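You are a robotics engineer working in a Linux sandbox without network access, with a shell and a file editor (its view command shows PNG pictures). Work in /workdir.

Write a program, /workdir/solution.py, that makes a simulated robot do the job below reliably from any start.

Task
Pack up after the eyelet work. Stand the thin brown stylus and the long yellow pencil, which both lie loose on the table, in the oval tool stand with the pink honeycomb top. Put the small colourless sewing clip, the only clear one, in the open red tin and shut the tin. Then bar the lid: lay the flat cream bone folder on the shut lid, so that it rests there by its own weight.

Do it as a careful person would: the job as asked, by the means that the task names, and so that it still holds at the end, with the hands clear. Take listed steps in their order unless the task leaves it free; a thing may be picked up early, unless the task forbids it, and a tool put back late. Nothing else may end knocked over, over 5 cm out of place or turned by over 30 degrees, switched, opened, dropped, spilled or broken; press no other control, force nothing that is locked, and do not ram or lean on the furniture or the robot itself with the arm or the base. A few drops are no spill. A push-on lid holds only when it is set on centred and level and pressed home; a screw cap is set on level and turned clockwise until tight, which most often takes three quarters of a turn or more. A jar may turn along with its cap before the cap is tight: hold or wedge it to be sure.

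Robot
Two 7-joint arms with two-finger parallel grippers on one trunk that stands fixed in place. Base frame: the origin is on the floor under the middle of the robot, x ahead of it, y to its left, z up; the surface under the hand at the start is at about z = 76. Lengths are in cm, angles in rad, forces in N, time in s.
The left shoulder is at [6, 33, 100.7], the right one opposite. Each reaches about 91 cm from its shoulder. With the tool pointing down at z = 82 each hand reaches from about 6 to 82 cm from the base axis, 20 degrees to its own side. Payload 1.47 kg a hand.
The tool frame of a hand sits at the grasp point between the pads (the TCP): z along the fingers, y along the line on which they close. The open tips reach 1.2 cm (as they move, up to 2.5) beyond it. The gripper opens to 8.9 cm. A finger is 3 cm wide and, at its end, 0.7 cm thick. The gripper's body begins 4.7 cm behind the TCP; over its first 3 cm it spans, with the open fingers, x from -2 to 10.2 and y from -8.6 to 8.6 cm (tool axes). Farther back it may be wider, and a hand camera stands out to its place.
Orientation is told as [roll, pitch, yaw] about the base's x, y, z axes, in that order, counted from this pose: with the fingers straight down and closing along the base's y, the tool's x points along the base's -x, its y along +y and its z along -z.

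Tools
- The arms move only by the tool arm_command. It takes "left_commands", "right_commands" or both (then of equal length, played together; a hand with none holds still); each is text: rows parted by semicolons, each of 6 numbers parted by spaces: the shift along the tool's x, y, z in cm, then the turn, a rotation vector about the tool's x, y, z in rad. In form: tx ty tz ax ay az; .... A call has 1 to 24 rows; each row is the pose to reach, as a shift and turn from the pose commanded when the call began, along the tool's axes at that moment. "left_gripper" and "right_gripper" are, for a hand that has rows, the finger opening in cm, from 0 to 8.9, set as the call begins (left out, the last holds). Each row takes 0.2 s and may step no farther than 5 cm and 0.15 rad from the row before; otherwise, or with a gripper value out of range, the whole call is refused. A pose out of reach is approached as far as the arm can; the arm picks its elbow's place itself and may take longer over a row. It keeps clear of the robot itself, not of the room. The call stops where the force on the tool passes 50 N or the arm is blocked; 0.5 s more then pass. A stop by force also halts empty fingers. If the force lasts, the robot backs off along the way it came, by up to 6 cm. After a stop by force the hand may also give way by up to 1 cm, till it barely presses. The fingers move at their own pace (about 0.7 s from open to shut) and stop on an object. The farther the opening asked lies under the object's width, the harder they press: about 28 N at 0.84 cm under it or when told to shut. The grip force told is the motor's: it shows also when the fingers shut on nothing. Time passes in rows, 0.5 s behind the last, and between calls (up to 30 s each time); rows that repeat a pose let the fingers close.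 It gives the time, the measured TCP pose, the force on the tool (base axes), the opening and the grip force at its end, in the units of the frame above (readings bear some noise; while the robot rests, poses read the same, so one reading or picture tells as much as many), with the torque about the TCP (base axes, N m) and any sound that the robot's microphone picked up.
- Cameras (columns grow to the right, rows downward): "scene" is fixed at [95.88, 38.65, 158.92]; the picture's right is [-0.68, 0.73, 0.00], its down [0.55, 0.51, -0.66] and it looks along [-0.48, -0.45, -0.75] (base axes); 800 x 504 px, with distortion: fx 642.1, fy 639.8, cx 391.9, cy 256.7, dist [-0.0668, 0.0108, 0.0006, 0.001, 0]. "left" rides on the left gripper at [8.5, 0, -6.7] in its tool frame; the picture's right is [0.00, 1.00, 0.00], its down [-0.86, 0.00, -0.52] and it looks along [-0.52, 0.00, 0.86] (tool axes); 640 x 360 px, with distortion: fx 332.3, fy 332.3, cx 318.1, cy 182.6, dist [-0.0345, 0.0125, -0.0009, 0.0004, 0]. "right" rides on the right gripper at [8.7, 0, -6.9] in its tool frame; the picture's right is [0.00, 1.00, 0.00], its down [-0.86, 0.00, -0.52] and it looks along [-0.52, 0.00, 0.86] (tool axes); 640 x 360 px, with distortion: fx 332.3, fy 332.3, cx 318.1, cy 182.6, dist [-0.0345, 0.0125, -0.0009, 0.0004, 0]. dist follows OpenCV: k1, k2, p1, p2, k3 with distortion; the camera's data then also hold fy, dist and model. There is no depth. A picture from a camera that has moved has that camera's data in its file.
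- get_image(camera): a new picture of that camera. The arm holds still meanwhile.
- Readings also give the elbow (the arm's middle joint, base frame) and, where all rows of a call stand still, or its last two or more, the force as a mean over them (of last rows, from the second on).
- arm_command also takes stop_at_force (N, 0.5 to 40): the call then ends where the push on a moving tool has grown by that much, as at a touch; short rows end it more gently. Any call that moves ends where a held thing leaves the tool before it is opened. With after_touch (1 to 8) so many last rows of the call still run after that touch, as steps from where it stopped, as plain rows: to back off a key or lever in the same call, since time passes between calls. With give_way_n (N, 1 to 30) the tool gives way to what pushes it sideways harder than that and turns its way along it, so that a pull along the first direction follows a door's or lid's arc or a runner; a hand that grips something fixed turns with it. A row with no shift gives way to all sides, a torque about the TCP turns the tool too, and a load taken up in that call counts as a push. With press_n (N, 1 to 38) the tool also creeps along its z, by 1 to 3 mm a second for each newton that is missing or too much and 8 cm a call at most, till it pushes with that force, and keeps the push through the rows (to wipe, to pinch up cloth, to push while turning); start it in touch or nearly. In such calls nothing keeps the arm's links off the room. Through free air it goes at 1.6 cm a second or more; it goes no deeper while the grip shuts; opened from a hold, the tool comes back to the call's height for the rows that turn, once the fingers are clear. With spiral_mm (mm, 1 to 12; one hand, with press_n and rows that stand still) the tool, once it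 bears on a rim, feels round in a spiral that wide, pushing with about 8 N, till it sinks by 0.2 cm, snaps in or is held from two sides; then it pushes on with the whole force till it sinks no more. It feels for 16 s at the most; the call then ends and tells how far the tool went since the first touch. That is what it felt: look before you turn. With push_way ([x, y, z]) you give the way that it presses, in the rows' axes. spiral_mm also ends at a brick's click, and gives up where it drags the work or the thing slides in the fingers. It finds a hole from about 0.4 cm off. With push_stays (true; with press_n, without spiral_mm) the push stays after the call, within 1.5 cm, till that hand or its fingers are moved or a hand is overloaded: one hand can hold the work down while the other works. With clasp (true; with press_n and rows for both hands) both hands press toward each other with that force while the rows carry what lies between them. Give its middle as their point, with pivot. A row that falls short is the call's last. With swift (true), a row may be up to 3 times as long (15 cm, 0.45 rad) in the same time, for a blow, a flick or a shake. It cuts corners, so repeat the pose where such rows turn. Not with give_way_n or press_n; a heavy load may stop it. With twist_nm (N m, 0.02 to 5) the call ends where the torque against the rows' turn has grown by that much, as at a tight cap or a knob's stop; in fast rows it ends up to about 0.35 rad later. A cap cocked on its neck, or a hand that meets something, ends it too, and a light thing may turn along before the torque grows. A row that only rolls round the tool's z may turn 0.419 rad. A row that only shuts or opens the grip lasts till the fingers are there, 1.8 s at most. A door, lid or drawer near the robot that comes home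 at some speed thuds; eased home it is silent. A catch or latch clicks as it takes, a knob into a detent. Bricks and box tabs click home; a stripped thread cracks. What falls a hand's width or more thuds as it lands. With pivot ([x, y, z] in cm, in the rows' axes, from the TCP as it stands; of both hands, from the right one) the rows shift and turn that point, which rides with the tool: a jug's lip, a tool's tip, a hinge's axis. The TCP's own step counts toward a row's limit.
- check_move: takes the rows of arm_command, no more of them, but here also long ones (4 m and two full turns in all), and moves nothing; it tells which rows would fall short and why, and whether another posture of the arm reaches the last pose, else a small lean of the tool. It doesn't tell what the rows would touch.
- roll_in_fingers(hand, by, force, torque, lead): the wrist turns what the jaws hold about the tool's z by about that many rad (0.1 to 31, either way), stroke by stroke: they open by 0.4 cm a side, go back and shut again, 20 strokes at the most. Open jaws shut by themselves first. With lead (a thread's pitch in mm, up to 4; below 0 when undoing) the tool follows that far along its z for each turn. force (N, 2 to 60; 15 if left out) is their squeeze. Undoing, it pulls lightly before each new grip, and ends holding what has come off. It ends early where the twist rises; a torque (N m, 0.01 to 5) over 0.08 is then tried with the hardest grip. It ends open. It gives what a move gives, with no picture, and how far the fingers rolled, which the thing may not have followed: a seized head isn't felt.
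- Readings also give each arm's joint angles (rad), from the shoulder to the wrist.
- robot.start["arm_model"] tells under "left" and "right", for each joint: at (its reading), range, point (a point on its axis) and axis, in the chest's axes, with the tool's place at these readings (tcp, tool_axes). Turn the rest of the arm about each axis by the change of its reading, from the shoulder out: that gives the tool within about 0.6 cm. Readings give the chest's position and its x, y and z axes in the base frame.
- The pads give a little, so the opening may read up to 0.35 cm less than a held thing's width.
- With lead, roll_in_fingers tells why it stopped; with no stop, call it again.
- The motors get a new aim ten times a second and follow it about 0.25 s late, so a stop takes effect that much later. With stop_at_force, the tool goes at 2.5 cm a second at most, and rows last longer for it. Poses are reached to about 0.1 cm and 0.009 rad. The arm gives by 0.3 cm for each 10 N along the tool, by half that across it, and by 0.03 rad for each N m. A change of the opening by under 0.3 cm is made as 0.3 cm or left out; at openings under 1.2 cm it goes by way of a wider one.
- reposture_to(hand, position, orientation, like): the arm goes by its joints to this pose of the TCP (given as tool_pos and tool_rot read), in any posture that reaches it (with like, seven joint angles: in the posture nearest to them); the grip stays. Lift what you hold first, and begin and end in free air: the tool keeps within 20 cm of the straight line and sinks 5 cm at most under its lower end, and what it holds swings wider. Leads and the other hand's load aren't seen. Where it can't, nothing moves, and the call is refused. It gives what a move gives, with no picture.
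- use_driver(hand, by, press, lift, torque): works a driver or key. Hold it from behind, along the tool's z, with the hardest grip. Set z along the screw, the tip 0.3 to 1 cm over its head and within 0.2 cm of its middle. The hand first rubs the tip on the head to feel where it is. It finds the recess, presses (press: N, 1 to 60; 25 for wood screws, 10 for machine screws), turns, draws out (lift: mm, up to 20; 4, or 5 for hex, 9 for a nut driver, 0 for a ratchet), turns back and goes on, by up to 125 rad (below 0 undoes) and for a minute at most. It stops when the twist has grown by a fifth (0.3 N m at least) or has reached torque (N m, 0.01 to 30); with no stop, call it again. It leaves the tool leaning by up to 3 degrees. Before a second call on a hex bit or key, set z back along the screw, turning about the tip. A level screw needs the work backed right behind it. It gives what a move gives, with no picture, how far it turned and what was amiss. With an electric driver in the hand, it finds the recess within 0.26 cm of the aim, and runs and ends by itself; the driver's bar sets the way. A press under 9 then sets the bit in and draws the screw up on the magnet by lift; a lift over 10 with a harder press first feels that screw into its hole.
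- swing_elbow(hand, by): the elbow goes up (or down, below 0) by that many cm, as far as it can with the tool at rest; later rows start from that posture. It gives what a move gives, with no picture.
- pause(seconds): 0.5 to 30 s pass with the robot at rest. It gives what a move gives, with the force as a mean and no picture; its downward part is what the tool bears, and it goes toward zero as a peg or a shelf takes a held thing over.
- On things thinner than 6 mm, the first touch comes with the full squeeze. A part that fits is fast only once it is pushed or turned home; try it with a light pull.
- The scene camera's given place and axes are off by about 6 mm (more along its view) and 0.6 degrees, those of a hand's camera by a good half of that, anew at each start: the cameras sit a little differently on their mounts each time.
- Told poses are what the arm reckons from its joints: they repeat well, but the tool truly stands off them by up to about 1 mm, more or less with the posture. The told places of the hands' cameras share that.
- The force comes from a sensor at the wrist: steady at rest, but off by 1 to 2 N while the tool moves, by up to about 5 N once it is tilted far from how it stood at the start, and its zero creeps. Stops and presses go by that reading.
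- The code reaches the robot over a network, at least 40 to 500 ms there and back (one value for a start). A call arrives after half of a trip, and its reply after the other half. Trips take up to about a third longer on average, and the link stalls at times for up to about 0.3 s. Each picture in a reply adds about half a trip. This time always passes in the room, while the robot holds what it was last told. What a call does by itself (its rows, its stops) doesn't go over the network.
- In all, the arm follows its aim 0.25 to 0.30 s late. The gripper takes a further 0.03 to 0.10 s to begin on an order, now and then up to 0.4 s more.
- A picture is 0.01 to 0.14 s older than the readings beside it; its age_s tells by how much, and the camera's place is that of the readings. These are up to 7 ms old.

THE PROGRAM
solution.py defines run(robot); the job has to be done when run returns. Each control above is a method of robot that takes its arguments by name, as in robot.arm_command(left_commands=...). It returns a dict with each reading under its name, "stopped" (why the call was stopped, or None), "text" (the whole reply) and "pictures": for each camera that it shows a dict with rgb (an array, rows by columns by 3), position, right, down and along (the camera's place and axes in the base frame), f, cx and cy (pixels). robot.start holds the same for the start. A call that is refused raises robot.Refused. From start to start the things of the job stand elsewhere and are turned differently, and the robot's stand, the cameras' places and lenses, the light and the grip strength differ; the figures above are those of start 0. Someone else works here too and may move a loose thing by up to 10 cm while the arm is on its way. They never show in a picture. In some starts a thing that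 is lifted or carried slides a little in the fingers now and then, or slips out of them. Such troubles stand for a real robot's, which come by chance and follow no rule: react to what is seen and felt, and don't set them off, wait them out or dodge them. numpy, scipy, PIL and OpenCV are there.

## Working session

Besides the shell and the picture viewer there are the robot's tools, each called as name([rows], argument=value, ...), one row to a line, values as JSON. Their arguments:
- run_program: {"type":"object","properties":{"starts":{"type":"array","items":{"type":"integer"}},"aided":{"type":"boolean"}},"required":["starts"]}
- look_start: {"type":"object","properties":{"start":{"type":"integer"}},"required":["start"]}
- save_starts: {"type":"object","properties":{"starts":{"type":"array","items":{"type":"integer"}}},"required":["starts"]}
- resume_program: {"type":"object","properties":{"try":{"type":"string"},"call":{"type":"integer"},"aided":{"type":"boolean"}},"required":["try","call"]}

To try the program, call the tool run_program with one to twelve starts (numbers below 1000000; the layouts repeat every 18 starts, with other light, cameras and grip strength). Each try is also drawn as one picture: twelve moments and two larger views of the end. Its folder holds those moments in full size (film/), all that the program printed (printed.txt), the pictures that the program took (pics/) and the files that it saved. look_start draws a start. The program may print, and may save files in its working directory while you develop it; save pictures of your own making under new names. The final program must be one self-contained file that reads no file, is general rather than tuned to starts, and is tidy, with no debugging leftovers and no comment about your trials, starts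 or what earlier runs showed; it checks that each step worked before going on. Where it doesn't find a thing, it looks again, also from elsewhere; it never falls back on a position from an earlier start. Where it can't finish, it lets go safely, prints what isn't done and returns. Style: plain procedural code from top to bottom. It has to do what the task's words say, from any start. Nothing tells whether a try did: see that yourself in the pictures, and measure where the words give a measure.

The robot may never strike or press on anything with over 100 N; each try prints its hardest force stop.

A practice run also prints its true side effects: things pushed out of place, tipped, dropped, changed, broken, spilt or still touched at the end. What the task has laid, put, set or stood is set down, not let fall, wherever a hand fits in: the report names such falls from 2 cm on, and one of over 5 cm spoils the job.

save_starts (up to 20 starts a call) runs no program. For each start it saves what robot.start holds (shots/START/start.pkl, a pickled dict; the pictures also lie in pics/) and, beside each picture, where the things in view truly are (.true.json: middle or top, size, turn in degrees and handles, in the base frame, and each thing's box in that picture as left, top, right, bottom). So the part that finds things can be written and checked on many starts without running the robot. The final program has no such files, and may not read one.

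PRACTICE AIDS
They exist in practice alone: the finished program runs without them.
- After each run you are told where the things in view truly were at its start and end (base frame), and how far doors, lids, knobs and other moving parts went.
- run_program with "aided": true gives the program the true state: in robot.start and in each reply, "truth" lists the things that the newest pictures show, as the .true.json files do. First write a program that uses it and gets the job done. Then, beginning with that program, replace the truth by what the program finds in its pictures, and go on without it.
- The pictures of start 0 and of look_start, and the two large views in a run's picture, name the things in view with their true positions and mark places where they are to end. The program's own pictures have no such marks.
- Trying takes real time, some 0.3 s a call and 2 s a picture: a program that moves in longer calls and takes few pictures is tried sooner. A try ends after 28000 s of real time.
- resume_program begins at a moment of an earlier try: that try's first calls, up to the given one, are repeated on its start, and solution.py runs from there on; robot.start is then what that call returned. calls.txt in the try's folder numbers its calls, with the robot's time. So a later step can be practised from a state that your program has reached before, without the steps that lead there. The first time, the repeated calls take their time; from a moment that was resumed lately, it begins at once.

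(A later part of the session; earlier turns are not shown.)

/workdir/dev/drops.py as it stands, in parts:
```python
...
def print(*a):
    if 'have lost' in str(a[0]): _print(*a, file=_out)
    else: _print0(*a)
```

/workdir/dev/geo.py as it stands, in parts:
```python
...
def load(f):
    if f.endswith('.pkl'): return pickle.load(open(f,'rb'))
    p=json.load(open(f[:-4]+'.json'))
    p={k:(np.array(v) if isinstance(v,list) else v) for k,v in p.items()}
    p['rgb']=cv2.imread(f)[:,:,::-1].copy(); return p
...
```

```bash
cd /workdir && f=runs/047_start31/log.txt; n=$(grep -n "Done: shut the tin" $f | cut -d: -f1); sed -n "$n,\$p" $f | grep -v "look/travel\|park\|match" | cut -c1-190 | head -40; python - <<'E'
import pickle,glob
for f in sorted(glob.glob('/workdir/runs/047_start31/p*.pkl')):
    d=pickle.load(open(f,'rb'))
    for t in d['truth'] or []:
        if t['name']=='pear card': print(f.split('/')[-1],t['centre'],t.get('yaw'),t.get('tilt'))
E
```

```text
Done: shut the tin
  PIC p42_lay_folder-find-close_look-look offset [ 0.04 -0.39  0.04] real 727
     recognise ('folder', array([ 83.44, -26.1 ,   3.25]), ([83.6, -26.1, 76.5], -174.0, 0))
     plan ('right', (np.float64(4.0), 3.141592653589793, 0.45), array([59.97,  0.11,  3.14]))
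   509.3 lay_folder/pinch/travel/move/command r 1 [ 76.29 -26.97  94.16   0.09   0.77   0.07] w 8.88 F [-0.8, 0.0, -0.1]   
   511.2 lay_folder/pinch/travel/move/command r 3 [ 79.34 -26.56  94.43   0.1    0.45   0.05] w 3.15 F [0.0, 0.3, 0.1]   
   516.4 lay_folder/pinch/travel/move/command r 4 [ 79.26 -26.52  83.1    0.11   0.45   0.04] w 3.15 F [-0.7, 0.2, 0.5]   
   518.2 lay_folder/pinch/lower/move/command r 1 [ 79.29 -26.56  80.09   0.11   0.44   0.06] w 3.15 F [-0.4, 0.4, 0.4]   
   520.0 lay_folder/pinch/lower/move/command r 7 [ 79.29 -26.51  79.1    0.1    0.45   0.04] w 3.15 F [-0.2, 0.4, 0.7] stopped in row  
     lower -0.02
   522.8 lay_folder/pinch/move/command r 8 [ 75.23 -26.95  80.54   0.1    0.45   0.04] w 1.84 F [0.0, 0.2, 0.2]   ([79.6, -26.6, 77.9], -175.0, 0)
   524.8 lay_folder/follow/travel/move/command r 6 [ 75.23 -27.02  89.18   0.1    0.45   0.04] w 1.84 F [-0.3, -0.1, -0.1]   ([79.6, -26.6, 86.5], -175.0, 0)
   525.9 lay_folder/follow/travel/move/command r 2 [ 74.3  -22.25  89.17   0.09   0.45   0.04] w 1.84 F [0.0, -0.2, 0.4]   ([78.7, -21.9, 86.5], -175.0, 1)
INJECTED DROP folder [ 74.3  -22.25  89.17   0.09   0.45   0.04]
  MOVED bone folder [78.7, -21.9, 86.5] -175.0 -> [77.5, -22.7, 76.5] -149.0 0
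   526.9 lay_folder/follow/travel/move/command r 1 [ 74.25 -22.14  89.14   0.09   0.45   0.04] w 2.81 F [-0.6, 0.3, 0.1]   
   527.9 lay_folder/follow/travel/move/command r 1 [ 74.25 -22.15  89.14   0.09   0.45   0.04] w 0.0 F [-0.5, 0.2, 0.2]   
Trouble: the fingers have lost the folder
  PIC p43_folder_on_lid-look offset [ 0.04 -0.39  0.04] real 778
     recognise ('shut tin', array([59.99,  0.11,  1.58]), ([60.0, 0.1, 76.5], -90.0, 0))
     recognise ('folder', None, ([77.5, -22.7, 76.5], -149.0, 0))
  PIC p44_lay_folder-find-close_look-look offset [ 0.04 -0.39  0.04] real 784
     recognise ('folder', array([ 77.46, -22.75,   3.69]), ([77.5, -22.7, 76.5], -149.0, 0))
  PIC p45_lay_folder-find-close_look-look offset [ 0.04 -0.39  0.04] real 791
     recognise ('folder', array([ 77.38, -22.65,   3.69]), ([77.5, -22.7, 76.5], -149.0, 0))
     plan ('right', (np.float64(0.0), 3.141592653589793, 0.3), array([59.99,  0.11,  3.93]))
   548.4 lay_folder/pinch/travel/move/command r 2 [ 71.02 -23.6   98.36   0.14   0.69   0.1 ] w 8.88 F [-0.3, 0.7, 0.2]   
   550.4 lay_folder/pinch/travel/move/command r 7 [ 77.56 -22.72  98.62   0.55   0.26   0.15] w 3.15 F [-0.1, 0.3, 0.4]   
   557.3 lay_folder/pinch/travel/move/command r 6 [ 77.44 -22.56  82.99   0.54   0.26   0.16] w 3.15 F [0.0, 0.4, 0.5]   
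   559.1 lay_folder/pinch/lower/move/command r 1 [ 77.42 -22.58  80.08   0.55   0.26   0.15] w 3.15 F [-0.5, 0.1, 0.5]   
   561.0 lay_folder/pinch/lower/move/command r 7 [ 77.43 -22.63  79.03   0.55   0.26   0.15] w 3.15 F [0.1, 0.6, 0.9] stopped in row  
     lower -0.02
   563.0 lay_folder/pinch/move/command r 6 [ 77.43 -22.64  80.51   0.55   0.26   0.16] w 1.84 F [-0.3, 0.1, 0.1]   ([77.5, -22.6, 77.9], -149.0, 0)
   564.7 lay_folder/follow/travel/move/command r 4 [ 77.4  -22.65  86.03   0.55   0.26   0.16] w 1.84 F [-0.4, 0.4, 0.2]   ([77.4, -22.6, 83.4], -149.0, 0)
   568.3 lay_folder/follow/travel/move/command r 14 [56.52 -3.42 86.87  0.79  0.21  0.2 ] w 1.84 F [0.0, 0.6, 0.1]   ([56.6, -3.4, 84.2], -135.0, 1)
  PIC p46_lay_folder-follow offset [ 0.04 -0.39  0.04] real 849
     recognise ('shut tin', array([59.99,  0.21,  1.58]), ([60.0, 0.1, 76.5], -90.0, 0))
   570.4 lay_folder/travel/move/command r 4 [60.01  0.32 81.97  0.8   0.21  0.21] w 1.84 F [-0.7, 0.3, 0.5]   ([60.0, 0.3, 79.4], -134.0, 1)
   571.5 lay_folder/lower/move/command r 1 [60.06  0.29 81.03  0.79  0.21  0.21] w 1.84 F [-0.3, 0.5, 0.3]   ([60.1, 0.3, 78.4], -135.0, 1)
   573.2 lay_folder/lower/move/command r 7 [60.07  0.27 80.15  0.79  0.21  0.21] w 1.84 F [-0.1, 0.5, 0.9] stopped in row  ([60.1, 0.3, 77.6], -135.0, 1)
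p04_stand_rod-find-close_look-look.pkl [82.5, -31.8, 77.6] 23.0 22
p08_rod_stands.pkl [82.5, -31.8, 77.6] 23.0 22
p09_rod_stands.pkl [82.5, -31.8, 77.6] 23.0 22
p12_stand_rod-find-close_look-look.pkl [82.5, -31.8, 77.6] 23.0 22
p15_stand_rod-find-close_look-look.pkl [82.5, -31.8, 77.6] 23.0 22
p16_stand_rod-raise_rod-gauge_rod.pkl [82.5, -31.8, 77.6] 23.0 22
p17_stand_rod-insert_rod.pkl [82.5, -31.8, 77.6] 23.0 22
p18_rod_stands.pkl [82.5, -31.8, 77.6] 23.0 22
p19_rod_stands.pkl [82.5, -31.8, 77.6] 23.0 22
p20_stand_rod-find-close_look-look.pkl [82.5, -31.8, 77.6] 23.0 22
p21_stand_rod-find-close_look-look.pkl [82.5, -31.8, 77.6] 23.0 22
p22_stand_rod-find-close_look-look.pkl [82.5, -31.8, 77.6] 23.0 22
p23_stand_rod-raise_rod-gauge_rod.pkl [82.5, -31.8, 77.6] 23.0 22
p24_stand_rod-insert_rod.pkl [82.5, -31.8, 77.6] 23.0 22
p25_stand_rod-raise_rod-gauge_rod.pkl [82.5, -31.8, 77.6] 23.0 22
p26_stand_rod-insert_rod.pkl [82.5, -31.8, 77.6] 23.0 22
p27_rod_stands.pkl [82.5, -31.8, 77.6] 23.0 22
p28_rod_stands.pkl [82.5, -31.8, 77.6] 23.0 22
p42_lay_folder-find-close_look-look.pkl [82.5, -31.8, 77.6] 23.0 22
p44_lay_folder-find-close_look-look.pkl [82.3, -31.4, 77.5] 22.0 21
p45_lay_folder-find-close_look-look.pkl [82.3, -31.4, 77.5] 22.0 21
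```

```bash
cd /workdir && ls && ls src src_v1 dev | head -100 && cp dev/final_v1_24of24.py solution.py && wc -l solution.py src/*.py && cat dev/build.sh
```

```text
dev
final.py
pics
runs
shots
solution.py
src
src_old31
src_v1
start0
dev:
a.png
b.png
base.py
build.sh
drops.py
e1.py
e2.py
e3.py
e4.py
final_v1_24of24.py
geo.py
h0.png
hooks.py
lib.py
m0.png
m1.png
m2.png
mkresume.py
mont.py
sheet.py
show.py
summ.sh
t1.py
t10.py
t11.py
t12.py
t13.py
t14.py
t15.py
t16.py
t17.py
t18.py
t19.py
t2.py
t20.py
t21.py
t22.py
t3.py
t30.py
t31.py
t32.py
t33.py
t4.py
t40.py
t41.py
t42.py
t43.py
t44.py
t45.py
t46.py
t47.py
t48.py
t49.py
t5.py
t50.py
t51.py
t52.py
t6.py
t7.py
t8.py
t9.py
tab.py
tinpics.pkl
tins.pkl
x1.py
x5.py
x6.py
x6b.py
x7.py
x7b.py
x8.py
x8b.py
x9.py

src:
a_head.py
b_vision.py
c_motion.py
d_steps.py

src_v1:
a_head.py
b_vision.py
c_motion.py
d_steps.py
  1220 solution.py
    52 src/a_head.py
   433 src/b_vision.py
   376 src/c_motion.py
   414 src/d_steps.py
  2495 total
#!/bin/sh
cd /workdir
cat src/a_head.py src/b_vision.py src/c_motion.py src/d_steps.py > final.py
if [ "$1" = final ]; then cp final.py solution.py; else cat final.py dev/hooks.py > solution.py; fi
python -c "import ast;ast.parse(open('solution.py').read())" && wc -l final.py
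```

```bash
cd /workdir && cat src/a_head.py src/c_motion.py
```

```text
"""Pack up after the eyelet work: stylus and pencil into the stand, clip into the tin, lid shut, folder on the lid.

Lengths are in cm and angles in rad. A thing's place is (x, y, yaw) on the table. A hand's pose is
(x, y, z, spin, lean x, lean y): spin is the side on which its camera stands, lean is the way in
which the fingers point, with the angle from the vertical as its length.
"""
from itertools import product
from types import SimpleNamespace

import cv2
import numpy as np
from scipy import ndimage, optimize
from scipy.spatial.transform import Rotation

# The table and the things
TABLE = 76.0
AREA, CELL = np.array([[20.0, -55.0], [95.0, 55.0]]), 0.5     # the part of the room that is searched and mapped
CLUTTER_TOP = TABLE + 5.0
STAND_TOP, STAND_FLOOR = TABLE + 3.4, TABLE + 0.4
HOLES = [(0.4 + 1.8 * k, 0.3) for k in (-2, -1, 0, 1)]        # the whole diamond holes, in the stand's axes
TIN_RIM, TIN_TOP, HINGE, LID_OPEN = TABLE + 1.0, TABLE + 1.15, 3.7, np.radians(115)
RODS = {"stylus": {"length": 13.0, "cone": 2.27, "width": 0.56, "grip": 8.5, "play": 0.33},   # play: towards a hole's corner
        "pencil": {"length": 15.0, "cone": 1.77, "width": 0.72, "grip": 8.8, "play": 0.17}}
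BOXES = {"stylus": [(0, 13.0, 0.56, 0.6)],                    # how far along the thing, length, width, height
         "pencil": [(0, 15.0, 0.72, 0.7)],
         "clip": [(0, 2.7, 1.0, 0.7)],
         "folder": [(0, 14.5, 1.85, 0.8)],
         "stand": [(0, 10.3, 5.3, 3.4)],
         "open tin": [(0, 7.4, 6.5, 1.0), (4.6, 1.6, 6.5, 4.5), (6.2, 1.6, 6.5, 7.9)],
         "shut tin": [(0, 7.4, 6.5, 1.15)]}

# The robot
SIDE = {"left": 1, "right": -1}
SHOULDER = {hand: np.array([6.0, 33.0 * side, 100.7]) for hand, side in SIDE.items()}
PARKED = {hand: np.array([35.0, 38.0 * side, 100, 0, 0, 0]) for hand, side in SIDE.items()}
CAMERA, VIEW = np.array([8.6, 0.0, -6.8]), np.array([-0.52, 0.0, 0.854])                    # in the tool's axes
PAST_FINGERS = np.array([-0.35, 0.0, 0.937])                  # a line of sight that clears the fingers
FINGER_END, FINGER_HALF, OPEN = 2.52, 1.5, 8.9
FINGER_EDGES = [((1.5, 0.75, -0.5), (1.5, 0.75, 0.8)), ((1.5, 0.6, 0.94), (1.5, 0.3, 0.94)),  # an open finger's outline,
                ((0.9, 0, 0.98), (-0.9, 0, 0.98)), ((-1.42, 0, 0.6), (-1.42, 0, -1.0))]       # with y from its pad
UP = np.array([0, 0, 1.0, 0, 0, 0])
SLANT, TILTS, GAP = np.pi / 4, (0, 0.15, 0.3, 0.45, 0.6), 1.3
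SEARCH = [np.array(spot) for spot in ((46.0, 20.0), (44.0, -16.0), (70.0, -6.0), (68.0, 22.0))]
TRIES = 10

job = SimpleNamespace()


class Trouble(Exception):
    """A step didn't go as it should; it is begun again from a new look."""


# ---------------------------------------------------------------- poses and room

def bearing(hand, point):
    return np.arctan2(point[1] - SHOULDER[hand][1], point[0] - SHOULDER[hand][0])


def nearer_hand(point):
    return "left" if point[1] > 0 else "right"


def hand_axes(pose):
    c, s = heading(pose[3])
    return Rotation.from_rotvec([pose[5], -pose[4], 0]).as_matrix() @ np.array([[c, s, 0], [s, -c, 0], [0, 0, -1]])


def pose_of(hand):
    """The hand's measured pose; the joints tell how far the wrist is wound."""
    tcp, joints = job.now[hand + "_tool_pos"], job.now[hand + "_joint angles"]
    axes = Rotation.from_euler("xyz", job.now[hand + "_tool_rot"]).as_matrix() * [-1, 1, -1]
    lean = axes[:2, 2] / np.sinc(np.arccos(min(-axes[2, 2], 1)) / np.pi)
    x = Rotation.from_rotvec([-lean[1], lean[0], 0]).apply(axes[:, 0])
    wound = bearing(hand, tcp) + SIDE[hand] * (joints[4] + joints[6])
    return np.r_[tcp, wound + wrap(np.arctan2(x[1], x[0]) - wound), lean]


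def in_base(pose, points):
    return pose[:3] + np.asarray(points) @ hand_axes(pose).T


def in_tool(pose, points):
    return (points - pose[:3]) @ hand_axes(pose)


def pose_with(point, carried, turn):
    """The pose with this spin and lean that brings a point carried by the tool to a point of the room."""
    return np.r_[point - in_base(np.r_[0, 0, 0, turn], carried), turn]


def pinch_pose(hand, place, grip, floor):
    """The pose in which the fingers stand on the floor astride a thing; grip is (how far along it, turn, tilt)."""
    along, turn, tilt = grip
    spot = on_thing(place, along, 0, floor)
    spin = bearing(hand, spot) + wrap(place[2] + turn - bearing(hand, spot))
    spot[:2] -= heading(spin) * np.sign(tilt) * ramp(tilt, SLANT, 0)     # a tilted pad bears a little ahead of its corner
    return pose_with(spot, [-FINGER_HALF * np.sign(tilt), 0, FINGER_END], np.r_[spin, tilt * heading(spin)])


def strain(hand, pose):
    """By how many cm a pose lies outside what the arm does with ease; places at which it has failed count as well."""
    fingers = hand_axes(pose)[:, 2]
    wrist = pose[:3] - 24.7 * fingers - SHOULDER[hand]
    reach = np.hypot(wrist @ fingers, np.linalg.norm(np.cross(wrist, fingers)) - 7.6)
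    to_other = distance(pose, PARKED["left" if hand == "right" else "right"])
    beyond = [reach - 62, 22 - reach, 18 - wrist[0], 24 - to_other, 20 * (abs(pose[3] - bearing(hand, pose)) - 2.6)]
    return np.maximum(beyond, 0).sum() + sum(np.exp(-distance(pose, spot) / 4) for spot in job.failed[hand])


def hand_points(opening):
    """Points over the fingers, the gripper's body with its camera, and the wrist, in the tool's axes."""
    half = opening / 2
    slices = [(FINGER_END, -1.5, 1.5, half + 0.7), (0.8, -1.5, 1.5, half + 1.4), (-1.0, -1.5, 1.5, half + 2.2),
              (-3.0, -1.5, 1.5, half + 3.2), (-4.0, -2, 10.2, half + 4.2), (-8, -4.5, 11, 7), (-14, -6, 7, 6), (-22, -7, 7, 7)]
    return np.array([(x, y, z) for z, back, front, side in slices
                     for x in np.linspace(back, front, int((front - back) / 1.4) + 2)
                     for y in np.linspace(-side, side, int(side / 0.7) + 2)])


def cells(points):
    index = np.clip(np.round((points[..., :2] - AREA[0]) / CELL).astype(int), 0, np.array(job.bare.shape) - 1)
    return index[..., 0], index[..., 1]


def note_bare(bare):
    """Adds to the map of bare table; the rest is clutter, but for what lies before the table's front edge.

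    job.room tells how far a cell lies inside the largest stretch of bare table; it is negative outside.
    """
    job.bare |= bare
    before_edge = ~np.maximum.accumulate(job.bare, 0) & job.bare.any(0)
    job.from_clutter = ndimage.distance_transform_edt(job.bare | before_edge, CELL)
    labels, _ = ndimage.label(job.bare)
    main = labels == np.bincount(labels[job.bare], minlength=1).argmax()
    job.room = ndimage.distance_transform_edt(main, CELL) - ndimage.distance_transform_edt(~main, CELL)


def top_at(points, margin, clutter=True, but=()):
    """The height of whatever may be within margin of these points."""
    top = np.where(clutter & (job.from_clutter[cells(points)] < margin), CLUTTER_TOP, TABLE)
    for name, place in job.places.items():
        a, b = in_thing(place, points)
        for along, length, width, height in BOXES[name] * (name not in but):
            top = np.maximum(top, TABLE + height * (outline(a - along, b, length, width, 0) < margin))
    for foot, end in job.standing.values():
        for point in np.linspace(foot, end, 6):
            top = np.maximum(top, (point[2] + 1.5) * (np.linalg.norm(points[..., :2] - point[:2], axis=-1) < margin + 0.6))
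    return top


def lack(pose, points, margin, **what):
    """By how much the hand would have to rise for these points of it to clear everything."""
    points = in_base(pose, points)
    return (top_at(points, margin, **what) - points[:, 2]).max()


def raised(pose, points, margin):
    """The pose, raised if need be so that these points of the hand are well clear of everything."""
    return pose + UP * max(lack(pose, points, margin) + 1.5, 0)


# ---------------------------------------------------------------- moving

def command(hand, rows, opening=None, guard=None):
    """Plays the rows. True if they ended at a touch that was guarded for."""
    order = {hand + "_commands": "; ".join(" ".join(f"{value:.4f}" for value in row) for row in rows),
             hand + "_gripper": opening, "stop_at_force": guard}
    try:
        reply = job.robot.arm_command(**{key: value for key, value in order.items() if value is not None})
    except job.robot.Refused as refusal:
        raise Trouble(f"a move was refused: {refusal}")
    job.now.update(reply)
    stopped = reply["stopped"] or ""
    if job.load and ("left the tool" in stopped or reply[hand + "_width"] < 0.3):
        name, job.load = job.load.name, None
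        job.places[name], job.set_down[name] = np.append(pose_of(hand)[:2], 0), False
        raise Trouble(f"the fingers have lost the {name}")
    if stopped and guard is None:
        raise Trouble(stopped)
    return bool(stopped)


def set_opening(hand, opening):
    command(hand, [np.zeros(6)], opening)


def move(hand, *goals, opening=None, guard=None, step=3.0):
    """Takes the hand straight through the goals. True if a guarded move ended at a touch."""
    path = [pose_of(hand)]
    for goal in goals:
        change = goal - path[-1]
        count = int(max(np.linalg.norm(change[:3]) / step, (abs(change[3]) + np.linalg.norm(change[4:])) / 0.12)) + 1
        path += list(np.linspace(path[-1], goal, count + 1)[1:])
    for first in range(1, len(path), 22):
        here, poses = pose_of(hand), path[first:first + 22]
        turns = Rotation.from_matrix([hand_axes(here).T @ hand_axes(pose) for pose in poses]).as_rotvec()
        if command(hand, np.hstack([in_tool(here, np.array(poses)[:, :3]), turns]), opening, guard):
            return True
        short = np.abs(pose_of(hand) - poses[-1])
        free = not job.load and pose_of(hand)[2] > CLUTTER_TOP + 8
        if short[:3].max() > (6 if free else 1.2) or short[3:].max() > 0.12:
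            job.failed[hand].append(pose_of(hand))
            raise Trouble(f"the {hand} arm fell short")
    return False


def route(hand, start, goal, points):
    """The height and the poses on the way to the goal. A load is kept low and, as far as may be, over bare table."""
    if not job.load:
        return max(pose[2] + lack(pose, points, 8) for pose in np.linspace(start, goal, 28)) + 2.5, []
    points = np.vstack([points, job.load.points])
    aside = np.r_[heading(np.arctan2(goal[0] - start[0], start[1] - goal[1])), 0, 0, 0, 0]
    routes = []
    for detour, shares in [*product((0, -5, 5, -9, 9), [[0.5]]), *product((-7, 7, -10, 10), [[0.2, 0.8]])]:
        vias = [start + share * (goal - start) + detour * aside for share in shares]
        poses = np.vstack([np.linspace(a, b, 30 // (len(vias) + 1)) for a, b in zip([start, *vias], [*vias, goal])])
        height = max(pose[2] + lack(pose, points, 1.5) for pose in poses) + 1.5
        off_bare = np.mean([ramp(job.room[cells(in_base(pose, job.load.points))], 3, -2) for pose in poses])
        effort = 0.15 * abs(detour) + 3 * len(vias) + 4 * max(strain(hand, via) for via in vias)
        routes.append((height + 9 * off_bare + effort, height, vias))
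    return min(routes, key=lambda option: option[0])[1:]


def travel(hand, goal, opening=None):
    """Takes the hand to the goal over or round what is in the way. The other hand makes room first."""
    if job.busy not in (None, hand):
        park(job.busy)
    job.busy = hand
    start = pose_of(hand)
    height, vias = route(hand, start, goal, hand_points(max(job.now[hand + "_width"], opening or 0)))
    start_high, *onward = (pose + UP * max(height - pose[2], 0) for pose in (start, *vias, goal))
    if height > start[2]:
        move(hand, start_high, step=1.5 if job.load else 3.0)
    move(hand, *onward, opening=opening, step=2.5 if job.load else 3.5)
    if height > goal[2] and move(hand, goal, guard=6):
        raise Trouble("the hand met something on its way down")


def park(hand):
    travel(hand, PARKED[hand], OPEN)
    job.busy = None


def lower(hand, pose, beyond, guard):
    """Lowers the hand to the pose and beyond, until it touches; how far above the pose that is."""
    if pose_of(hand)[2] < pose[2] + 1.5 or not move(hand, pose + UP, guard=guard + 2):
        move(hand, pose - UP * beyond, guard=guard, step=0.25)
    return pose_of(hand)[2] - pose[2]


def pinch(hand, name, pose, draw=(0, 0)):
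    """Sets the fingers down astride a thing, shuts them on it, lifts it a little and draws it that far aside."""
    place, (_, length, width, _) = job.places[name], BOXES[name][0]
    travel(hand, pose + UP * 4, width + GAP)
    job.missed.append(pose)
    if lower(hand, pose, 0.7, 2) > 0.3:
        raise Trouble(f"a finger met something beside the {name}")
    here = pose_of(hand)
    points = on_thing(place, np.linspace(-length / 2, length / 2, 12), 0, TABLE + here[2] - pose[2])
    job.load = SimpleNamespace(name=name, place=job.places.pop(name) + np.r_[draw, 0], pose=here + np.r_[draw, 0, 0, 0, 0],
                               points=in_tool(here, points) * [1, 0, 1])
    waits = 1 if np.any(draw) else 3      # papers under a thing are stirred for as long as it is gripped on them
    move(hand, *[here] * waits, here + UP * 0.6, job.load.pose + UP * 1.5, opening=0, step=0.7)
    if abs(job.now[hand + "_width"] - width) > 0.45:
        raise Trouble(f"the fingers didn't get the {name} squarely")
    job.missed.pop()


def let_go(hand, place=None, gap=GAP):
    load, job.load = job.load, None
    job.set_down[load.name] = True
    if place is not None:
        job.places[load.name] = place
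    set_opening(hand, job.now[hand + "_width"] + gap)


def put_back():
    """Sets down what the hand still holds: where it was taken from or, failing that, right below."""
    hand, load = job.busy, job.load
    for pose in (load.pose, np.r_[pose_of(hand)[:2], load.pose[2], pose_of(hand)[3:]]) if load else ():
        try:
            if pose is load.pose:
                travel(hand, pose + UP * 3)
            lower(hand, pose, 0.5, 3)
            let_go(hand, load.place + np.append(pose[:2] - load.pose[:2], 0))
        except Trouble as trouble:
            print(f"While putting the {load.name} back: {trouble}")
        if not job.load:
            return


def plan(name, alongs, floor, targets, target_floor, hindrance=lambda pose: 0):
    """The hand, grip and target with which a thing is moved with the least strain and crowding, away from missed grips."""
    points = hand_points(BOXES[name][0][2] + GAP)

    def cost(hand, pose):
        crowding = sum(max(lack(pose, points, margin, clutter=False, but=[name]) - 0.05, 0) for margin in (0.2, 1.2))
        return (3 * strain(hand, pose) + strain(hand, pose + UP * 15) + 3 * crowding
                + 0.03 * distance(pose, SHOULDER[hand]) + 0.3 * abs(pose[3] - bearing(hand, pose)))

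    takes, options = [], []
    for hand, along, turn, tilt in product(SIDE, alongs, (0, np.pi), TILTS):
        grip = (along, turn, tilt)
        pose = pinch_pose(hand, job.places[name], grip, floor)
        missed = sum(np.exp(-distance(pose, spot) / 2) for spot in job.missed)
        takes.append((cost(hand, pose) + hindrance(pose) + 5 * missed + 0.8 * abs(along) + 3 * tilt, hand, grip, pose[3]))
    for (taking, hand, grip, spin), target in product(sorted(takes)[:40], targets):
        pose = pinch_pose(hand, target, grip, target_floor)
        options.append((taking + cost(hand, pose) + 0.4 * abs(pose[3] - spin), hand, grip, target))
    return min(options, key=lambda option: option[0])[1:]


# ---------------------------------------------------------------- looking

def take_in(hand, raw):
    """Makes a picture ready for use, and learns from it about the camera and the table."""
    pose, opening = pose_of(hand), job.now[hand + "_width"]
    shot = (raw, pose[:3], hand_axes(pose), opening)
    if opening > OPEN - 0.1 and len(job.shots[hand]) < 8:
        job.shots[hand].append(shot)
        job.offset[hand] = camera_offset(job.shots[hand])
    pic = prepare(raw, job.table_colour[hand], job.offset[hand], *shot[1:])
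    if not job.load and pic["along"][2] < -0.8:
        note_bare(bare_table(pic))
    return pic


def picture(hand):
    return take_in(hand, job.robot.get_image(camera=hand)["pictures"][hand])


def look(hand, target, nearest, turn=0.0):
    """A picture of a spot of the table, from as near as there is room."""
    way = bearing(hand, target)
    tilt = np.interp(distance(target, SHOULDER[hand]), [28, 55, 80], [0, 0.45, 0.8])
    for far in np.arange(nearest, 46, 2.0):
        pose = pose_with(np.append(target[:2], TABLE), CAMERA + far * VIEW, np.r_[way + turn, tilt * heading(way)])
        if lack(pose, hand_points(OPEN), 2.5) < -1:
            break
    travel(hand, pose, OPEN)
    return picture(hand)


def side_views(hand, target, ways, far):
    """For each way, the easiest pose that looks along it and down at the target; the easiest of them come first."""
    leans = np.arange(-0.9, 1, 0.15)
    poses = [pose_with(target, CAMERA + far * VIEW, turn)
             for turn in product(bearing(hand, target) + np.arange(-2.4, 2.5, 0.4), leans, leans) if np.hypot(*turn[1:]) < 1.1]
    sights = np.array([hand_axes(pose)[:2] @ VIEW for pose in poses])
    efforts = np.array([3 * strain(hand, pose) + 3 * np.hypot(*pose[4:]) + 0.5 * abs(pose[3] - pose_of(hand)[3]) for pose in poses])
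    costs = np.array([efforts + 40 * np.linalg.norm(sights - 0.66 * heading(way), axis=1) for way in ways])
    return [poses[row.argmin()] for row in sorted(costs, key=min)]


def close_look(hand, name, guess, turn):
    """A picture of the spot at which a thing is thought to be; a clip that the open lid may hide is sought from behind it."""
    if name != "clip":
        return look(hand, guess, LOOKS[name][5], turn)
    tin = job.places["open tin"]
    a, b = in_thing(tin, guess)
    if outline(a - 6, b, 8, 11, 0) > 0:
        return without_tin(look(hand, guess, LOOKS[name][5], turn), tin)
    hand = nearer_hand(guess[:2] + 15 * heading(tin[2]))
    pose = side_views(hand, np.append(guess[:2], TABLE), [tin[2] + np.pi + turn / 2], 22)[0]
    travel(hand, raised(pose, hand_points(OPEN), 2.5), OPEN)
    return without_tin(picture(hand), tin)


def sighting(pic, name, around):
    """Where a picture from afar shows something much like the thing, with the score; or None."""
    place, score = match(pic, name, around, 22)
    front_edge = AREA[0, 0] + CELL * np.argmax(job.bare.sum(1) > 20)
    inside = np.all((AREA[0] < place[:2]) & (place[:2] < AREA[1] - 5)) and place[0] > front_edge - 4 * (name in RODS)
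    return (score, place) if inside and score > 0.6 * LOOKS[name][4] else None


def guesses(name):
    """Places at which the thing may be: where it was last, then whatever new looks turn up, near there and all round."""
    last = [job.places[name]] if name in job.places else []
    yield from last
    for turn in (0, 0.9):
        for spot in last + sorted(SEARCH, key=lambda spot: distance(spot, last[0]) if last else 0):
            seen = sighting(look(nearer_hand(spot), spot, 36, turn), name, spot)
            if seen:
                yield seen[1]


def crosses_stand(name, place):
    """Whether a rod that lay at this place would run into the stand: so looks one that stands in it."""
    line = on_thing(place, np.linspace(-0.5, 0.5, 15) * RODS[name]["length"], 0, TABLE)
    return stand_edge(*in_thing(job.places["stand"], line)).min() < -0.3


def find(name, hand=None):
    """The thing's place from a close look, and that picture."""
    for count, guess in enumerate(guesses(name)):
        for _ in range(3):
            easy = hand and distance(guess, SHOULDER[hand]) < 78
            pic = close_look(hand if easy else nearer_hand(guess), name, guess, (0, -0.8, 0.8)[count % 3])
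            place = recognise(pic, name, guess, 11)
            if place is None or (name in RODS and crosses_stand(name, place)):
                break
            note_place(name, place)
            if distance(place, guess) < 2.5:
                return place, pic
            guess = place
    raise Trouble(f"the {name} wasn't found")


def note_place(name, place):
    """Remembers a thing's place; what stands in the stand goes with it, and the ground under a thing is no clutter."""
    if name == "stand" and job.standing:
        job.standing = {rod: on_thing(place, *in_thing(job.places[name], ends), ends[:, 2]) for rod, ends in job.standing.items()}
    job.places[name] = place
    a, b = in_thing(place, np.moveaxis(np.indices(job.bare.shape), 0, -1) * CELL + AREA[0])
    for along, length, width, height in BOXES[name] * (name != "folder"):
        note_bare(outline(a - along, b, length, width, 0) < 1.2 + 0.3 * height)


def survey():
    """A first, rough look over the table."""
    pics = [(look(nearer_hand(spot), spot, 38), spot) for spot in SEARCH[:3]]
    for name in ("stand", "open tin", "stylus", "pencil", "clip", "folder"):
        seen = [found for found in (sighting(pic, name, spot) for pic, spot in pics) if found]
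        if seen:
            note_place(name, max(seen, key=lambda found: found[0])[1])
```

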